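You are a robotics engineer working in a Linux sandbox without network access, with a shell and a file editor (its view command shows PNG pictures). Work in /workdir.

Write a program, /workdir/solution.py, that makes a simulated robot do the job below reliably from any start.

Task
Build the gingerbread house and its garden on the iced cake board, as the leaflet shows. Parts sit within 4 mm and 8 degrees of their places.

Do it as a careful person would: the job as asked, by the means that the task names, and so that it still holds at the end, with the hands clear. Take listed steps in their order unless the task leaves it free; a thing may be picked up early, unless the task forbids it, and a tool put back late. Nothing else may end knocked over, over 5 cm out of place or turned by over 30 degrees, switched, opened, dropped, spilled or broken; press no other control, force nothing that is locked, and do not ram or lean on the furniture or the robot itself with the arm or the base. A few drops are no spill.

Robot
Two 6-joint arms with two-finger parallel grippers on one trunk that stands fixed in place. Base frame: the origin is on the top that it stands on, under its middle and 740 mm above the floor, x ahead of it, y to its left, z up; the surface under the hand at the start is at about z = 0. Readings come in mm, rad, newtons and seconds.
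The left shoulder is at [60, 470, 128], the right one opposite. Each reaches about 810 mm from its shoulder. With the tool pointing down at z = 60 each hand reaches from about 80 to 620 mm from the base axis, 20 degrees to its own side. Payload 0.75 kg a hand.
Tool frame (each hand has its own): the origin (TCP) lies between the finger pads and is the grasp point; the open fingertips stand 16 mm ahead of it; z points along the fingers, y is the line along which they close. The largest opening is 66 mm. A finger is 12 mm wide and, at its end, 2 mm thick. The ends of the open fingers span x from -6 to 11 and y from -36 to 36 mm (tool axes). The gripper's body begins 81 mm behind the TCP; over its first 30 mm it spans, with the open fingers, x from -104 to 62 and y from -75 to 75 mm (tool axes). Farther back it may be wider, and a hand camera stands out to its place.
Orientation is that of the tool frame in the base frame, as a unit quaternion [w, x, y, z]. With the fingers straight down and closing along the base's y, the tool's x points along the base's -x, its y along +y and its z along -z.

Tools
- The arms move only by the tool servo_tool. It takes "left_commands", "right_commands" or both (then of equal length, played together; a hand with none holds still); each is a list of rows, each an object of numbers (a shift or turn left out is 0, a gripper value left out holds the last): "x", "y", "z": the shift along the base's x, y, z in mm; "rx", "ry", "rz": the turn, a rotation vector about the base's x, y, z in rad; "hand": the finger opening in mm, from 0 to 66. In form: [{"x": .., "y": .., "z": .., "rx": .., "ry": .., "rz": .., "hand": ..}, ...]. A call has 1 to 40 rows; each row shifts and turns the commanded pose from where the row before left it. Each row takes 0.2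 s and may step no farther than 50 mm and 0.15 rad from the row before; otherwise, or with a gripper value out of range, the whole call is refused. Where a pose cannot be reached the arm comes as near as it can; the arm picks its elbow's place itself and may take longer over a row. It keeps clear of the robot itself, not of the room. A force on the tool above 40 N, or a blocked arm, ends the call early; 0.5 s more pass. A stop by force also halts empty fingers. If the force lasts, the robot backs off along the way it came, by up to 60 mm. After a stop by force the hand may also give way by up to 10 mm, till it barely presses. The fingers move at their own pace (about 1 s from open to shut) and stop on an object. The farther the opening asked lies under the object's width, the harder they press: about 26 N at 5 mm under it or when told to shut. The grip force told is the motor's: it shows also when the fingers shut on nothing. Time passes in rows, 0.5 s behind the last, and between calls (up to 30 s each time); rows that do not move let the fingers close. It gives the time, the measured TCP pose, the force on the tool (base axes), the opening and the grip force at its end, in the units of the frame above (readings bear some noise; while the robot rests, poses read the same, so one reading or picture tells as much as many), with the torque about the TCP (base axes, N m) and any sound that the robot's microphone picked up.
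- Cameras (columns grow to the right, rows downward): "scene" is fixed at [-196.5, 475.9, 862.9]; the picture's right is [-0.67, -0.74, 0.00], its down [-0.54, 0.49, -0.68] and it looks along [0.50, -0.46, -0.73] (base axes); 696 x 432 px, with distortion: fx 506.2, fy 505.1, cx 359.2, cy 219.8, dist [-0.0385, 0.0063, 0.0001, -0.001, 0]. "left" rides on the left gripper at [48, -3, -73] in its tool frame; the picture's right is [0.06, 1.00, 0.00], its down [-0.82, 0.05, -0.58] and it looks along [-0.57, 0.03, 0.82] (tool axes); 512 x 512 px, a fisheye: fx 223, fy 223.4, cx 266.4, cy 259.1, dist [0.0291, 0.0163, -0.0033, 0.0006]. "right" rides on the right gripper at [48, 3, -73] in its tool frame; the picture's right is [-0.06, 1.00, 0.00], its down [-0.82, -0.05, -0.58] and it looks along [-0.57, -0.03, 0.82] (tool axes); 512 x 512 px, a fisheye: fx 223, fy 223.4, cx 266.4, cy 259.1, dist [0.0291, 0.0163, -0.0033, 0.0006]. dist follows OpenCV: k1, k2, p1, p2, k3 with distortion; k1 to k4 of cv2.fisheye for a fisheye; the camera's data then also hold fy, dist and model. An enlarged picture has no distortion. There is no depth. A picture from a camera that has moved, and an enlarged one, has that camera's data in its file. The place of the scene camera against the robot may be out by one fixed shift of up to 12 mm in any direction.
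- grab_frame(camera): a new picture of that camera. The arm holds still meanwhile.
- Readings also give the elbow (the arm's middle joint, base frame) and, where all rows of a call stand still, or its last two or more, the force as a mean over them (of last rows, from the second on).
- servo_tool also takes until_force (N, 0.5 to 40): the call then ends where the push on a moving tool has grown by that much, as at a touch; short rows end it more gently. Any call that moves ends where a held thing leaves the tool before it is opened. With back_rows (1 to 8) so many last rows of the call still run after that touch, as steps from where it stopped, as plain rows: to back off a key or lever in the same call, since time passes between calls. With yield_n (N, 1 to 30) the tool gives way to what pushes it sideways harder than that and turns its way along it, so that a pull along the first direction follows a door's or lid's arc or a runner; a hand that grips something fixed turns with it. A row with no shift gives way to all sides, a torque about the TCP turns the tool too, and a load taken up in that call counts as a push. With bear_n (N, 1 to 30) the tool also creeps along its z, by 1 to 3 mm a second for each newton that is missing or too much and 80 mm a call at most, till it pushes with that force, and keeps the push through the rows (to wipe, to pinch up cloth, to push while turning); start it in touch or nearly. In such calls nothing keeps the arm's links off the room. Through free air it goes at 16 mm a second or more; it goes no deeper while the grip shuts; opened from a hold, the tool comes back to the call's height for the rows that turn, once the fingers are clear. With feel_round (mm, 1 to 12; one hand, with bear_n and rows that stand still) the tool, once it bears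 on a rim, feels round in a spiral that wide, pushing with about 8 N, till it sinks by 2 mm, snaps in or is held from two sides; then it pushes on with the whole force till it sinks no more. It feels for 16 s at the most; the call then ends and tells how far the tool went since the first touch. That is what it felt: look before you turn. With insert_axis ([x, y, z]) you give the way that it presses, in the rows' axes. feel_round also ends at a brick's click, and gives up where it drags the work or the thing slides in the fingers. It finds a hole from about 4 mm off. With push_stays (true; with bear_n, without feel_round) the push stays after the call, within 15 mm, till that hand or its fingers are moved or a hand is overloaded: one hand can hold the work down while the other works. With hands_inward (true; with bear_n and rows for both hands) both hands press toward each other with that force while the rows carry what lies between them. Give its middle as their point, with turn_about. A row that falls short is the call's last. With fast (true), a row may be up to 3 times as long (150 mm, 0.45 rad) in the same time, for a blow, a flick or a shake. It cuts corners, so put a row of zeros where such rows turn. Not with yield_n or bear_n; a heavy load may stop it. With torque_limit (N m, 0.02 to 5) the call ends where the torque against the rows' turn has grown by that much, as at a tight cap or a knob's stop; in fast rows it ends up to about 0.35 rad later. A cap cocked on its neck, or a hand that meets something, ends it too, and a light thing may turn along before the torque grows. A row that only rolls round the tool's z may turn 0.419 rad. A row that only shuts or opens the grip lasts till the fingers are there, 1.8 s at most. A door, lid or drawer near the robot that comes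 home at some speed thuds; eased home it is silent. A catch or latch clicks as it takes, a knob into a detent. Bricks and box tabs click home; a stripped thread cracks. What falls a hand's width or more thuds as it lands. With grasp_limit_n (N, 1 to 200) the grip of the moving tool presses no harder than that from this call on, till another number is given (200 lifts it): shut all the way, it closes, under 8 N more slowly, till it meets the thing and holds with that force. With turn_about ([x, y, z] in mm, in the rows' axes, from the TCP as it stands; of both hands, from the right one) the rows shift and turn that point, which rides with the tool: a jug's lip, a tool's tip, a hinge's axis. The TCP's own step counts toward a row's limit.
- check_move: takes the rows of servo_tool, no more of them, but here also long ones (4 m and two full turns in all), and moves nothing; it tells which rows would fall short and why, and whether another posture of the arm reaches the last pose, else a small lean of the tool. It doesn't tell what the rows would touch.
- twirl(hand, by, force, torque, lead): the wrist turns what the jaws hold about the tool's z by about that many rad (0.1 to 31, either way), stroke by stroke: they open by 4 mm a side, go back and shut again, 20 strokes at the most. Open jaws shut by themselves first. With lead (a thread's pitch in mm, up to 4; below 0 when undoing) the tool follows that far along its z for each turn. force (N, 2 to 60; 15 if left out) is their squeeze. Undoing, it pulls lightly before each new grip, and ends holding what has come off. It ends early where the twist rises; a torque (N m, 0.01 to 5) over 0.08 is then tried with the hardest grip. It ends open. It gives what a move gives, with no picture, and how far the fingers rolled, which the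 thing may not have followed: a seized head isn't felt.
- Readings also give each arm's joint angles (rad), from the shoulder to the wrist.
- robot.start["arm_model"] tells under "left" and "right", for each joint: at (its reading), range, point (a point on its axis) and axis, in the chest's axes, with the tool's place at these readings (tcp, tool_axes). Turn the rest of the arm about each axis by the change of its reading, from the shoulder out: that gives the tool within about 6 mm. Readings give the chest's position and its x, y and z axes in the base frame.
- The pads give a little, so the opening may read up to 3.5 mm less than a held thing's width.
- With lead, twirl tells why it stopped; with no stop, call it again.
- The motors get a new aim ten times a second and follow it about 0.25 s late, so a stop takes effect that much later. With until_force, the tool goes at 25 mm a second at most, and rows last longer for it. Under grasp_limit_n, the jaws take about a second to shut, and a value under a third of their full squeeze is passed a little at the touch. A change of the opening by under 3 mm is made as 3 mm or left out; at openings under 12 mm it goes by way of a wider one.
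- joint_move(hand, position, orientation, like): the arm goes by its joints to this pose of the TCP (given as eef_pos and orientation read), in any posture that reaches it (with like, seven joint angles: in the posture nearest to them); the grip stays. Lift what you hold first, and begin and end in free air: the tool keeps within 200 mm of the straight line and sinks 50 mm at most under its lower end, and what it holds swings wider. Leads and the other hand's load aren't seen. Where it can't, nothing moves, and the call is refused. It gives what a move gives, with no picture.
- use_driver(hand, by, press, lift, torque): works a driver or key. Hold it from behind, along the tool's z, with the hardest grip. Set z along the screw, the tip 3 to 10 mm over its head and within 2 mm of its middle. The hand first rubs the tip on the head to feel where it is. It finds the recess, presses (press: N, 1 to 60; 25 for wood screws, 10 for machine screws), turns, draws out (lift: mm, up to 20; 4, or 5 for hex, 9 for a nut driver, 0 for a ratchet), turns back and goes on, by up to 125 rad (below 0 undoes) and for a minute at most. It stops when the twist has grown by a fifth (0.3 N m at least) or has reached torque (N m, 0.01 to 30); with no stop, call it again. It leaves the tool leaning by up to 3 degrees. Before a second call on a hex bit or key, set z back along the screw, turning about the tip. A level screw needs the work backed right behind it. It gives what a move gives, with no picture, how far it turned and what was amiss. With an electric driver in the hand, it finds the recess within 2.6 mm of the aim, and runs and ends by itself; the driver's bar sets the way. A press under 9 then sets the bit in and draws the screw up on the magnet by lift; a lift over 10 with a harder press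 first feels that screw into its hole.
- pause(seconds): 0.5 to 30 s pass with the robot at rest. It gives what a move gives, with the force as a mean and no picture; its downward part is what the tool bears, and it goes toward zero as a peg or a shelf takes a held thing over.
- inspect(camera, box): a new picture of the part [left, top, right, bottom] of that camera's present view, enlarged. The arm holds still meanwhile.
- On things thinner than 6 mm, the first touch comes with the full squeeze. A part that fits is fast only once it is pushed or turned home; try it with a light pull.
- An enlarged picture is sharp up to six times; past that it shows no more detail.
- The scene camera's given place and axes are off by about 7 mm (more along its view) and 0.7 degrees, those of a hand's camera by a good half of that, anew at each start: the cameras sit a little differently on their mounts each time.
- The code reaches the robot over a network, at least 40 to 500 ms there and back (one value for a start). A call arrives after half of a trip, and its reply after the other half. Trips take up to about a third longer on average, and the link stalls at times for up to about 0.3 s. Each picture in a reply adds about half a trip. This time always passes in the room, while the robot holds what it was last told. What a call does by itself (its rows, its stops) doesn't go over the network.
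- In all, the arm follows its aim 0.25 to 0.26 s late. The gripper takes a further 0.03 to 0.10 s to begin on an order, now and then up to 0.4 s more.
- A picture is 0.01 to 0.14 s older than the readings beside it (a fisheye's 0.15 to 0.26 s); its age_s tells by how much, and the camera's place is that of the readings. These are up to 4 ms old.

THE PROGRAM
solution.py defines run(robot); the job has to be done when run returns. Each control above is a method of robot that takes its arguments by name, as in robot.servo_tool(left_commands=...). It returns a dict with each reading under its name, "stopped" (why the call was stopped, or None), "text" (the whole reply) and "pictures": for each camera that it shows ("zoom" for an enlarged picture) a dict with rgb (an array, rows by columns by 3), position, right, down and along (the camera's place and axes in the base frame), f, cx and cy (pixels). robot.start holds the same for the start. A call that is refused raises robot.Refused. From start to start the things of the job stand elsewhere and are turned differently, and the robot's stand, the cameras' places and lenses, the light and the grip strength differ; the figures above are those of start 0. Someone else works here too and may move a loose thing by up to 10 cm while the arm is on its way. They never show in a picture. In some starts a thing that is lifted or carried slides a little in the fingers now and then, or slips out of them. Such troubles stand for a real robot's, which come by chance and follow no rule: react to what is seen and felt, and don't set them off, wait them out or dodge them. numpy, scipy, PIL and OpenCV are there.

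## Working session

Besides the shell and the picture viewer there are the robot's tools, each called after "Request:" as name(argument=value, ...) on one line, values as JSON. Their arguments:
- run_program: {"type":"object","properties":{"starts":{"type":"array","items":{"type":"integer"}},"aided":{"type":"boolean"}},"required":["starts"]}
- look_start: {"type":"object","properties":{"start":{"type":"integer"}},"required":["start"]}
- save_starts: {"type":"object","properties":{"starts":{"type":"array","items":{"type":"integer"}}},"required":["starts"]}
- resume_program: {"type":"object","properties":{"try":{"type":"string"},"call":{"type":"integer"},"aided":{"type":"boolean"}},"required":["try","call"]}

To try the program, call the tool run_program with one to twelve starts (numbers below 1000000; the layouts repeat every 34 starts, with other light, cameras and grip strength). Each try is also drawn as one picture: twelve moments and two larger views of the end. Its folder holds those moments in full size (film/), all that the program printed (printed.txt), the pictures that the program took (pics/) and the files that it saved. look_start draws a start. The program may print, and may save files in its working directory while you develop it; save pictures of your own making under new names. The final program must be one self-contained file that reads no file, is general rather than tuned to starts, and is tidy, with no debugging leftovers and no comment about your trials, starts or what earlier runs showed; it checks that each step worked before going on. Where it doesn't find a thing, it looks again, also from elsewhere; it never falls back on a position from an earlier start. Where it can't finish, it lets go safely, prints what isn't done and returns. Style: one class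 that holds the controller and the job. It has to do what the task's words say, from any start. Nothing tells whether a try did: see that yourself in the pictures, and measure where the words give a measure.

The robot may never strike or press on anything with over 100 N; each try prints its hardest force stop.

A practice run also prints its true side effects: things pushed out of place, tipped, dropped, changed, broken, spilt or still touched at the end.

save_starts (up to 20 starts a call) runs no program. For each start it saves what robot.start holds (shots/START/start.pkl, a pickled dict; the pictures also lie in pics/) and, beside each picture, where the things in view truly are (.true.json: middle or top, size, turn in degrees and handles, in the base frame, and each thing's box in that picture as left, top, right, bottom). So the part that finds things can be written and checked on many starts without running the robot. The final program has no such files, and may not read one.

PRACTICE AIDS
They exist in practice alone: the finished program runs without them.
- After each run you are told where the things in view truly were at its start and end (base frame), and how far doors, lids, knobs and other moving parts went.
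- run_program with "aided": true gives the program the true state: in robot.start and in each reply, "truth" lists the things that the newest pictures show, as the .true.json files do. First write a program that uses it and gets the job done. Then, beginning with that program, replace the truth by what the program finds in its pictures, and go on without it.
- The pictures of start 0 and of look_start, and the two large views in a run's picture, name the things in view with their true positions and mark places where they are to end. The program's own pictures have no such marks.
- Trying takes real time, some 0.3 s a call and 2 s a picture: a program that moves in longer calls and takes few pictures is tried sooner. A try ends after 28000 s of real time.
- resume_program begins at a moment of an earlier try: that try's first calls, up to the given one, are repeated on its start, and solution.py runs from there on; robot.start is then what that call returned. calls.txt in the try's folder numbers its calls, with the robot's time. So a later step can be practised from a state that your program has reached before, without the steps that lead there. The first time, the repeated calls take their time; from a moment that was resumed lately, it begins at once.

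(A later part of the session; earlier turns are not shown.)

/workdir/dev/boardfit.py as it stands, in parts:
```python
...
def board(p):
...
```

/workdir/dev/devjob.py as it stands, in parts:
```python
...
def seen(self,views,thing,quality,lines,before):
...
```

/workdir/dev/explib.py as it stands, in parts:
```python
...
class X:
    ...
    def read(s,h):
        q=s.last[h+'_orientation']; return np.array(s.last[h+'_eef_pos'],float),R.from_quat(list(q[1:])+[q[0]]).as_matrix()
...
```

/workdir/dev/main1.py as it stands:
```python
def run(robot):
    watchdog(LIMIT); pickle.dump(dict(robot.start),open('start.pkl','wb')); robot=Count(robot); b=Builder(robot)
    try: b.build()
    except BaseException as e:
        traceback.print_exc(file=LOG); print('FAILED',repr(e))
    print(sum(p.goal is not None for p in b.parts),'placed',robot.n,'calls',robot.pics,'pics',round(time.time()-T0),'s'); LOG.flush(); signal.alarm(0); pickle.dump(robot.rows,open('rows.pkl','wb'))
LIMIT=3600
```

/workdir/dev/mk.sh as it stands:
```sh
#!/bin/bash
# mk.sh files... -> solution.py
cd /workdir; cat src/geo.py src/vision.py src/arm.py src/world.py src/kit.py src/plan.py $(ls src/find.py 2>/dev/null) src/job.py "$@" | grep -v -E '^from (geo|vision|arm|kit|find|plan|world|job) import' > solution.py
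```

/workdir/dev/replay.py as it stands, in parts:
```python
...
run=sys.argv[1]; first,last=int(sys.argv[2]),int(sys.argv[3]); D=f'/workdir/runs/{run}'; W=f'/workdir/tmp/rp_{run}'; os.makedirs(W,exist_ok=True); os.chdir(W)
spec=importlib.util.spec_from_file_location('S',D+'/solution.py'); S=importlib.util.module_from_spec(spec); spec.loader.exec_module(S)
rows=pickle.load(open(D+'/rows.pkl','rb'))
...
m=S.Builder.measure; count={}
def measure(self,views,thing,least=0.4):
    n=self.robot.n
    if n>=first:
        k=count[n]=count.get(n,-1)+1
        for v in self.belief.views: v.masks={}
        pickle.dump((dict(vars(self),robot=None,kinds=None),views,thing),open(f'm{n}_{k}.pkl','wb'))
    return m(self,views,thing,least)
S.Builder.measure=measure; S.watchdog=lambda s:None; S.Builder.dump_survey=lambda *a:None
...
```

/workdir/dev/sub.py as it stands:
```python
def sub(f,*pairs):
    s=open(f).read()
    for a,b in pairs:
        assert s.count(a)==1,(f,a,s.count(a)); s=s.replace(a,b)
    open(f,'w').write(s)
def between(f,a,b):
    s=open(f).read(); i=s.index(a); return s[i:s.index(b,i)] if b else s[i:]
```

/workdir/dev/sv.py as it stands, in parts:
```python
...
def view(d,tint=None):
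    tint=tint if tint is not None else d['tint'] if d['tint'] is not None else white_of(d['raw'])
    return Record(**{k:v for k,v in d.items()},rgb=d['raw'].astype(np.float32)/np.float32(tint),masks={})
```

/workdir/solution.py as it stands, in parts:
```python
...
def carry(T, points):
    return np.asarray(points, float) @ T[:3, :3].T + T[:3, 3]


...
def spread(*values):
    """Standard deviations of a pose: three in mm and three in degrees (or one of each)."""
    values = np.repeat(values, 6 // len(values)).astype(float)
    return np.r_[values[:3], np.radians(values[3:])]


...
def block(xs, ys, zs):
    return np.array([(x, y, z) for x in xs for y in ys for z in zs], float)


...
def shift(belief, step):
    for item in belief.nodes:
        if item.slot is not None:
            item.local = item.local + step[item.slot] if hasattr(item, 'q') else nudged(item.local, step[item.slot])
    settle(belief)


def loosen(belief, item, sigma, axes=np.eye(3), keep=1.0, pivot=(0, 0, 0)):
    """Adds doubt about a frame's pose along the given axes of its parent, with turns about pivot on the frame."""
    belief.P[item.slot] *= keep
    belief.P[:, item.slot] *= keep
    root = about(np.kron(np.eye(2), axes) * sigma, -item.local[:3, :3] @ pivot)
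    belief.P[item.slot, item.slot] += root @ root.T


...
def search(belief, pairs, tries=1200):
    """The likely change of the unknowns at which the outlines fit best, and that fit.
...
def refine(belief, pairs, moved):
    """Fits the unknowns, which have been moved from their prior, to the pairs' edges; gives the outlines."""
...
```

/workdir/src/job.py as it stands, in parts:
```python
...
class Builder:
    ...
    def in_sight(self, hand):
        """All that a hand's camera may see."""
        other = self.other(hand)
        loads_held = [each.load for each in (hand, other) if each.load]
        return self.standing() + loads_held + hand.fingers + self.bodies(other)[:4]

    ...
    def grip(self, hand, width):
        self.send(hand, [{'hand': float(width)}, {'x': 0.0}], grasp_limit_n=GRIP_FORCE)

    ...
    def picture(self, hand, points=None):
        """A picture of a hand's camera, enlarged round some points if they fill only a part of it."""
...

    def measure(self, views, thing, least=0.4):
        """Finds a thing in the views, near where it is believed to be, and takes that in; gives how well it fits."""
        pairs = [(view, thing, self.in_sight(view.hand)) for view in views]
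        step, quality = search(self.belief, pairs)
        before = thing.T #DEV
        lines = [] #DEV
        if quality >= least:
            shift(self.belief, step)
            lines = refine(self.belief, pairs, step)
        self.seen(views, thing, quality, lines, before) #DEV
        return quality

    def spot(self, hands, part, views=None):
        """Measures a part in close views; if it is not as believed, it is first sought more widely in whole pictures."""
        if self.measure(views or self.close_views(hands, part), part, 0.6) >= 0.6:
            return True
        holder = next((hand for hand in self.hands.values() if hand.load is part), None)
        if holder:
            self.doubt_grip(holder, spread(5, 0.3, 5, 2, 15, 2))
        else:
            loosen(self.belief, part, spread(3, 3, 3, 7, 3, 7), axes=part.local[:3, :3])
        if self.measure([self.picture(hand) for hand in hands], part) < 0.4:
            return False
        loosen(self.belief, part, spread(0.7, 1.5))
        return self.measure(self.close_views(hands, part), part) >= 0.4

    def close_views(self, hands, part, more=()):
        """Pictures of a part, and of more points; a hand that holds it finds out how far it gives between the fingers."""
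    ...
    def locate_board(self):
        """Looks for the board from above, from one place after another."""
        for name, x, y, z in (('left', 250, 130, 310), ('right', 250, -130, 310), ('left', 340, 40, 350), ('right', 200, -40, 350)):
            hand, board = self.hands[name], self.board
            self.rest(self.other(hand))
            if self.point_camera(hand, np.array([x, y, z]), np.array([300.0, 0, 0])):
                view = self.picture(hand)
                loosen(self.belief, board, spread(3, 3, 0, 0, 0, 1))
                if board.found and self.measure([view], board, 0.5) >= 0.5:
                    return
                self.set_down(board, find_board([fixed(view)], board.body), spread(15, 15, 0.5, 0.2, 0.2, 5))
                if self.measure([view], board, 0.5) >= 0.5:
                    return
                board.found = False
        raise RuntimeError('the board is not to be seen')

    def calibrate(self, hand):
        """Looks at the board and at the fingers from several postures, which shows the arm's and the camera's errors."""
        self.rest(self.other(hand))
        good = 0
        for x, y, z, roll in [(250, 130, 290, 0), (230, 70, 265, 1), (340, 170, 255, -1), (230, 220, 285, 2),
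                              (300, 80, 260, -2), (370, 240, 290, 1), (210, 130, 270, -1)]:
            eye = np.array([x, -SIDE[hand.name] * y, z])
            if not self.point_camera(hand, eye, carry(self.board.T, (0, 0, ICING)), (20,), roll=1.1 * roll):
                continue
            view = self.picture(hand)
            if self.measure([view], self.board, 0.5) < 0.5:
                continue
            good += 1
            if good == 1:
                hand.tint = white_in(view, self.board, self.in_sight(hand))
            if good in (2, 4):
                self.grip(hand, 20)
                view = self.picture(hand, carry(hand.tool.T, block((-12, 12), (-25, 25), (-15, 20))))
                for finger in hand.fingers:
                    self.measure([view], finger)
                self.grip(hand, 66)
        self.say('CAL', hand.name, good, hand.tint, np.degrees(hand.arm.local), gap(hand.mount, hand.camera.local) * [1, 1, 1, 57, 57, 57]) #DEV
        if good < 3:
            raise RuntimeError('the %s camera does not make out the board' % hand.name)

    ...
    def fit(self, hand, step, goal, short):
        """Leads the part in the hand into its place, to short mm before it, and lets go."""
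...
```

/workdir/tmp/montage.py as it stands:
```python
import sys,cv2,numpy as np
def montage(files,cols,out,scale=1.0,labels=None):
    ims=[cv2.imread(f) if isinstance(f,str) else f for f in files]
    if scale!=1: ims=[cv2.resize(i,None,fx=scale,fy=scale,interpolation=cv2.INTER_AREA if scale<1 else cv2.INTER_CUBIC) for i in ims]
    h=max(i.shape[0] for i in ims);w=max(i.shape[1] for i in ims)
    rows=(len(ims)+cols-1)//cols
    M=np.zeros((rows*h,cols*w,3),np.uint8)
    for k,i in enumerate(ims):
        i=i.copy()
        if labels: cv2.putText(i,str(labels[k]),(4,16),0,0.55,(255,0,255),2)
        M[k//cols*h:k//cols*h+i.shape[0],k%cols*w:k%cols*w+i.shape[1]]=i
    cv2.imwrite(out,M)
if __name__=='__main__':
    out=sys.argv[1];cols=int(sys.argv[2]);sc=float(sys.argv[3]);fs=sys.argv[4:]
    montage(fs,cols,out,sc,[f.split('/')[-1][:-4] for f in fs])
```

View /workdir/tmp/m.png

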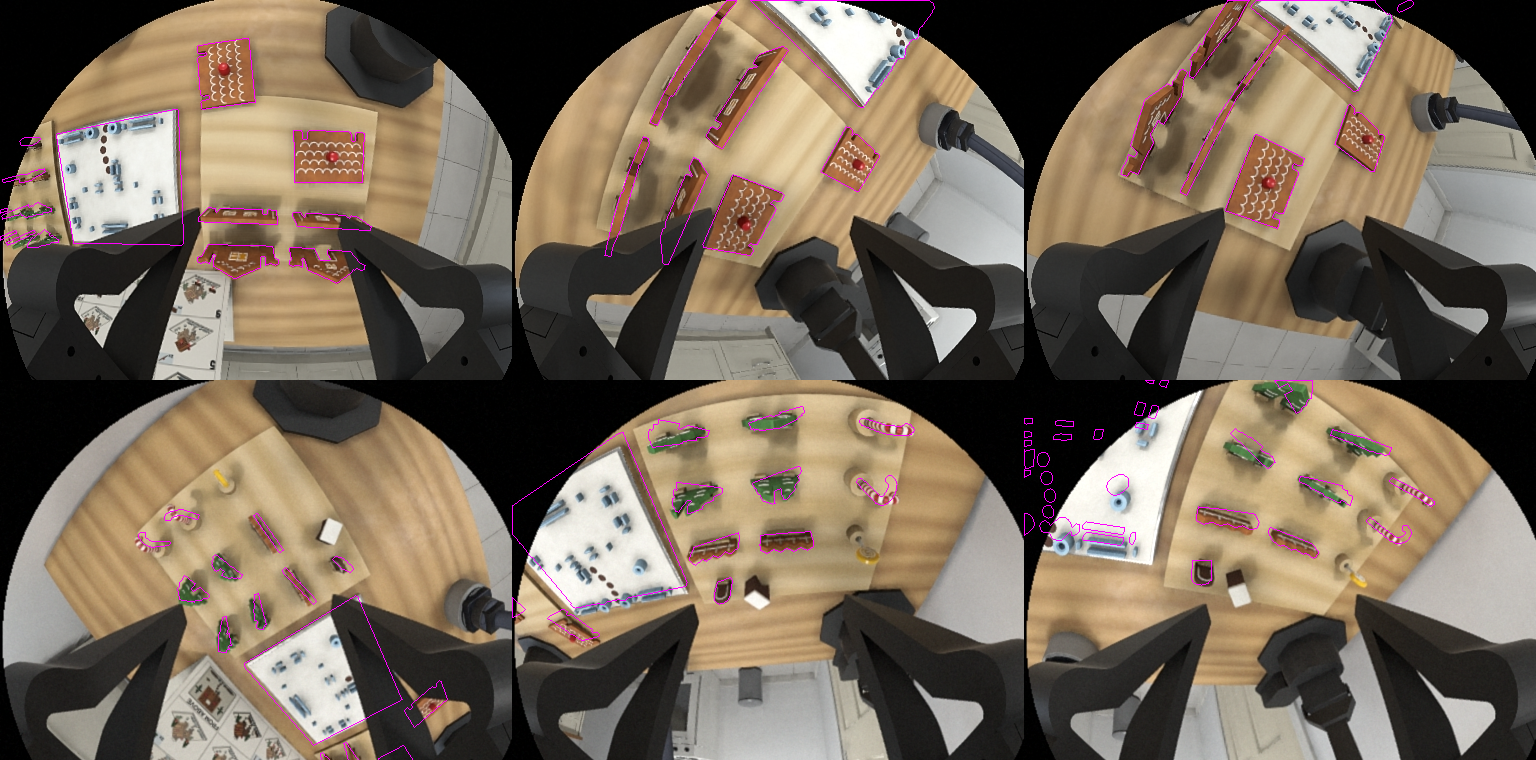

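```bash
cd /workdir && R=runs/014_start38; sed -n 1,60p $R/log.txt | grep -E "see r|CAL r" | cut -c1-170; python3 tmp/montage.py tmp/m.png 4 0.75 $(ls $R/v00[2-4]?r.jpg)
```

```text
[28 47s]   see r board q0.88 ['451/459 0.26'] moved [ 5.   2.7 -0. ] [-0.   0.   0.6] 
[30 51s]   see r board q0.92 ['503/520 0.23'] moved [0.8 0.4 0. ] [-0.   0.   0.1] 
[32 53s]   see r finger q0.51 ['60/114 0.15'] moved [5.5 3.4 2.4] [ 0.1 -0.1  0.6] 
[32 53s]   see r finger q0.70 ['99/132 0.26'] moved [-5.2 -3.8 11.3] [ 0.1 -0.   0. ] 
[35 59s]   see r board q0.86 ['443/478 0.39'] moved [ 6.5  3.2 -0. ] [ 0.  -0.1  0.7] 
[37 62s]   see r board q0.89 ['520/536 0.27'] moved [-6.  -3.2 -0.4] [ 0.2 -0.1 -0.8] 
[39 64s]   see r finger q0.42 ['38/117 0.30'] moved [0.3 0.1 0.1] [-0. -0.  0.] 
[39 64s]   see r finger q0.81 ['108/124 0.29'] moved [-0.2 -0.  -0.1] [ 0. -0.  0.] 
[43 72s]   see r board q0.81 ['318/352 0.54'] moved [ 1.5  1.8 -0.2] [ 0.1 -0.1  0.1] 
[46 79s]   see r board q0.87 ['496/514 0.23'] moved [-1.5  0.  -0.3] [ 0.1  0.  -0.2] 
[46 79s] CAL right 6 [0.99 0.99 0.95] [-1.   -0.05 -1.04  0.37  0.56  0.08  0.03 -0.14  0.27  0.29] [-5.08  2.3  13.33  0.02  0.26  0.24]
```

View /workdir/tmp/m.png

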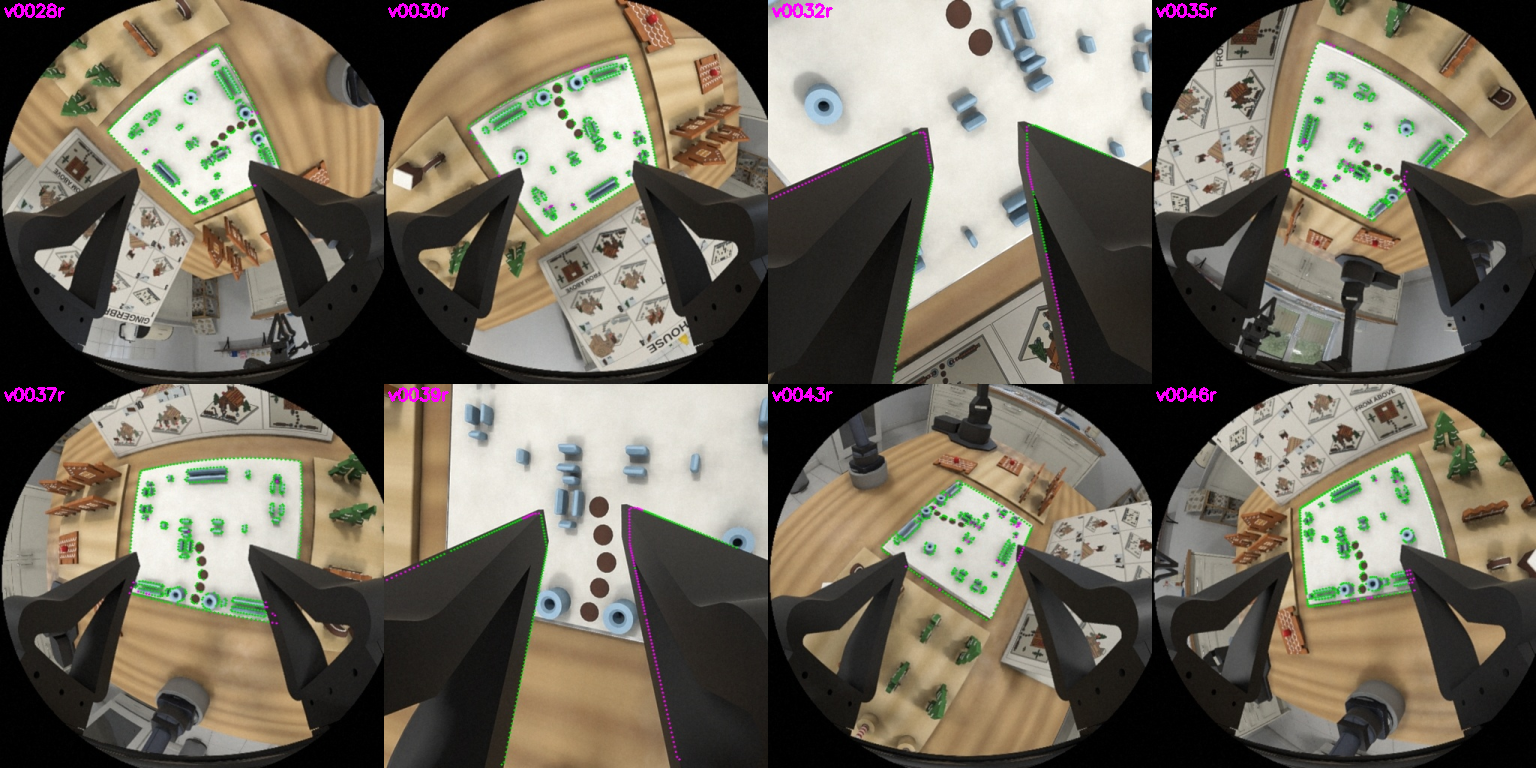

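```bash
cd /workdir && python3 - <<'E'
import sys; sys.path.insert(0,'dev')
from sub import *
J='src/job.py'
sub(J,(between(J,"    def measure(","    def spot("),'''    def measure(self, views, *things, least=0.4):
        """Finds things in the views, near where they are believed to be, and takes that in; tells whether they fit."""
        pairs = [(view, thing, self.in_sight(view.hand)) for view in views for thing in things]
        step, quality = search(self.belief, pairs)
        before = things[0].T #DEV
        lines = [] #DEV
        if quality >= least:
            shift(self.belief, step)
            lines = refine(self.belief, pairs, step)
        self.seen(views, things[0], quality, lines, before) #DEV
        return quality >= least

'''),
("part, 0.6) >= 0.6:","part, least=0.6):"),
("if self.measure([self.picture(hand) for hand in hands], part) < 0.4:","if not self.measure([self.picture(hand) for hand in hands], part):"),
("self.close_views(hands, part), part) >= 0.4","self.close_views(hands, part), part)"),
("if board.found and self.measure([view], board, 0.5) >= 0.5:","if board.found and self.measure([view], board, least=0.5):"),
("                if self.measure([view], board, 0.5) >= 0.5:","                if self.measure([view], board, least=0.5):"),
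("            if self.measure([view], self.board, 0.5) < 0.5:\n","            if not self.measure([view], self.board, least=0.5):\n"),
(between(J,"            if good in (2, 4):","                self.grip(hand, 66)\n"),'''                self.measure([view], *hand.fingers, least=0.6)
                loosen(self.belief, hand.camera, spread(0.7, 0.2))
            if good in (2, 4):
                self.grip(hand, 20)
                self.measure([self.picture(hand, carry(hand.tool.T, block((-12, 12), (-25, 25), (-15, 20))))],
                             *hand.fingers, least=0.7)
'''))
s=open('dev/replay.py').read()
s=s.replace("'S',D+'/solution.py')","'S',os.environ.get('SOL',D+'/solution.py'))").replace("def measure(self,views,thing,least=0.4):","def measure(self,views,thing,*a,**kw):").replace("return m(self,views,thing,least)","return m(self,views,thing,*a,**kw)")
open('dev/replay.py','w').write(s)
E
dev/mk.sh dev/devjob.py dev/main1.py; for s in 36 37 38 39; do mv tmp/rp_014_start$s tmp/old_$s 2>/dev/null; SOL=/workdir/solution.py timeout 200 python3 dev/replay.py 014_start$s 999 52 >/dev/null; grep -E "finger|CAL" tmp/rp_014_start$s/log.txt | cut -c1-190; done
```

```text
[7 2s]   see l finger q0.98 ['44/44 0.11', '44/47 0.16'] moved [ 3.1 -1.6 -3.2] [-0.2  0.1 -0.2] 
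[11 2s]   see l finger q0.61 [] moved [0. 0. 0.] [0. 0. 0.] 
[18 3s]   see l finger q0.75 ['123/125 0.16', '80/114 0.40'] moved [-0.  -0.2 -0.3] [-0.1  0.  -0.2] 
[27 4s] CAL left 7 [0.88 0.8  0.74] [ 0.03 -0.02 -0.18  0.28 -1.48  2.68 -0.01  0.07  0.12 -0.06] [ 4.51 -3.01 -2.88 -0.44  0.31  0.08]
[30 5s]   see r finger q0.95 ['50/53 0.13', '54/54 0.11'] moved [-0.2 -4.   6.7] [-0.1 -0.  -0.1] 
[34 5s]   see r finger q0.74 ['80/126 0.34', '131/131 0.15'] moved [ 1.2  0.8 -0.2] [ 0.1 -0.   0.2] 
[41 6s]   see r finger q0.73 ['101/122 0.29', '118/128 0.13'] moved [ 0.1  0.1 -0.2] [ 0.1 -0.   0.1] 
[50 6s] CAL right 7 [0.98 0.96 1.  ] [-1.09 -0.27  0.24  1.44  1.04 -0.69 -0.01 -0.    0.1   0.13] [ 0.45  1.84  7.81  0.02 -0.35  0.3 ]
[7 2s]   see l finger q0.97 ['51/51 0.09', '48/50 0.12'] moved [-2.1  1.1  2.8] [ 0.  -0.2 -0.4] 
[11 2s]   see l finger q0.75 ['124/124 0.10', '121/123 0.15'] moved [-0.1 -0.1 -0.2] [-0.  -0.1 -0.2] 
[18 3s]   see l finger q0.61 [] moved [0. 0. 0.] [0. 0. 0.] 
[25 4s] CAL left 6 [0.93 0.89 0.84] [-0.13 -0.03 -0.03  0.84 -0.68  1.47  0.01  0.15 -0.04  0.03] [-4.85  2.66  3.84  0.26  0.13 -0.4 ]
[28 4s]   see r finger q0.95 ['44/44 0.08', '47/47 0.12'] moved [ 0.5  3.5 -5.3] [0.1 0.  0.2] 
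[32 5s]   see r finger q0.87 ['106/109 0.09', '113/114 0.13'] moved [0.5 0.6 0.2] [ 0.1 -0.1  0.2] 
[39 5s]   see r finger q0.92 ['114/116 0.61', '116/117 0.52'] moved [-0.   0.1 -0.4] [-0.1 -0.   0.1] 
[46 6s] CAL right 6 [1.07 1.06 1.02] [ 0.35 -0.37  0.44 -0.92 -2.25  1.74 -0.01 -0.01  0.11  0.04] [ 2.6  -0.49 -6.07  0.16  0.16  0.24]
[7 2s]   see l finger q0.98 ['46/47 0.13', '47/47 0.10'] moved [ 1.8 -0.4 -2.6] [-0.1 -0.   0.5] 
[11 2s]   see l finger q0.55 [] moved [0. 0. 0.] [0. 0. 0.] 
[18 3s]   see l finger q0.52 [] moved [0. 0. 0.] [0. 0. 0.] 
[25 4s] CAL left 6 [0.94 0.94 0.91] [ 0.28  0.25 -0.37 -0.01 -0.63  2.73  0.01  0.09  0.06  0.08] [-1.55 -2.33 -4.63  0.19  0.14  0.22]
[28 4s]   see r finger q0.94 ['48/49 0.09', '53/53 0.09'] moved [ 1.7 -2.6  2.7] [ 0.1 -0.2 -0. ] 
[32 5s]   see r finger q0.59 [] moved [0. 0. 0.] [0. 0. 0.] 
[39 5s]   see r finger q0.66 [] moved [0. 0. 0.] [0. 0. 0.] 
[46 7s] CAL right 6 [0.99 0.99 0.95] [-0.33  0.24 -0.13 -0.24  0.31  1.96 -0.01  0.05 -0.12 -0.21] [-1.08  3.25  2.67 -0.26  0.29 -0.05]
[7 2s]   see l finger q0.97 ['55/55 0.13', '55/55 0.08'] moved [-2.3  2.4  6.5] [-0.2 -0.2 -0.2] 
[11 3s]   see l finger q0.39 [] moved [0. 0. 0.] [0. 0. 0.] 
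[18 3s]   see l finger q0.12 [] moved [0. 0. 0.] [0. 0. 0.] 
[25 4s] CAL left 6 [0.93 0.88 0.82] [-0.53 -0.36  0.15  0.35  1.03 -1.75  0.04  0.05  0.22 -0.04] [-1.81  2.25  6.93  0.34  0.46  0.13]
[28 5s]   see r finger q0.92 ['48/48 0.07', '50/51 0.16'] moved [ 1.1 -0.6  0.9] [ 0.2  0.1 -0.1] 
[32 6s]   see r finger q0.85 ['94/112 0.16', '119/123 0.12'] moved [ 0.7  0.7 -0. ] [ 0.1 -0.   0.2] 
[39 6s]   see r finger q0.87 ['112/113 0.07', '122/122 0.13'] moved [0.3 0.1 0. ] [-0. -0.  0.] 
[46 7s] CAL right 6 [1.15 1.12 1.06] [-0.17 -0.15  0.1   0.39  1.2  -1.54  0.03  0.16 -0.05  0.22] [ 0.12  1.7   0.26  0.15  0.32 -0.03]
```

```bash
cd /workdir && ls && ls src dev && wc -l src/*.py
```

```text
dev
pics
runs
shots
solution.py
src
start0
tmp
dev:
boardfit.py
boardfit2.py
boardtest.py
cam.py
devjob.py
dv.py
ekf1.py
exp_fine.py
exp_fric.py
exp_two.py
explib.py
explib2.py
fake.py
findtest.py
fine1.py
fingerfit.py
fric1.py
fric2.py
kin0.py
kin1.py
kin2.py
kin3.py
kin4.py
kitfit.py
kitp.py
lags.py
lags2.py
logwrap.py
main1.py
main2.py
masks.py
mk.sh
noway.py
plantest.py
plot.py
reads.py
rect.py
replay.py
resurvey.py
st.py
sub.py
sv.py
t.py
truthlog.py
vision_old.py

src:
arm.py
find.py
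geo.py
job.py
kit.py
plan.py
vision.py
world.py
   70 src/arm.py
  168 src/find.py
  231 src/geo.py
  619 src/job.py
  168 src/kit.py
  257 src/plan.py
  178 src/vision.py
  170 src/world.py
 1861 total
```

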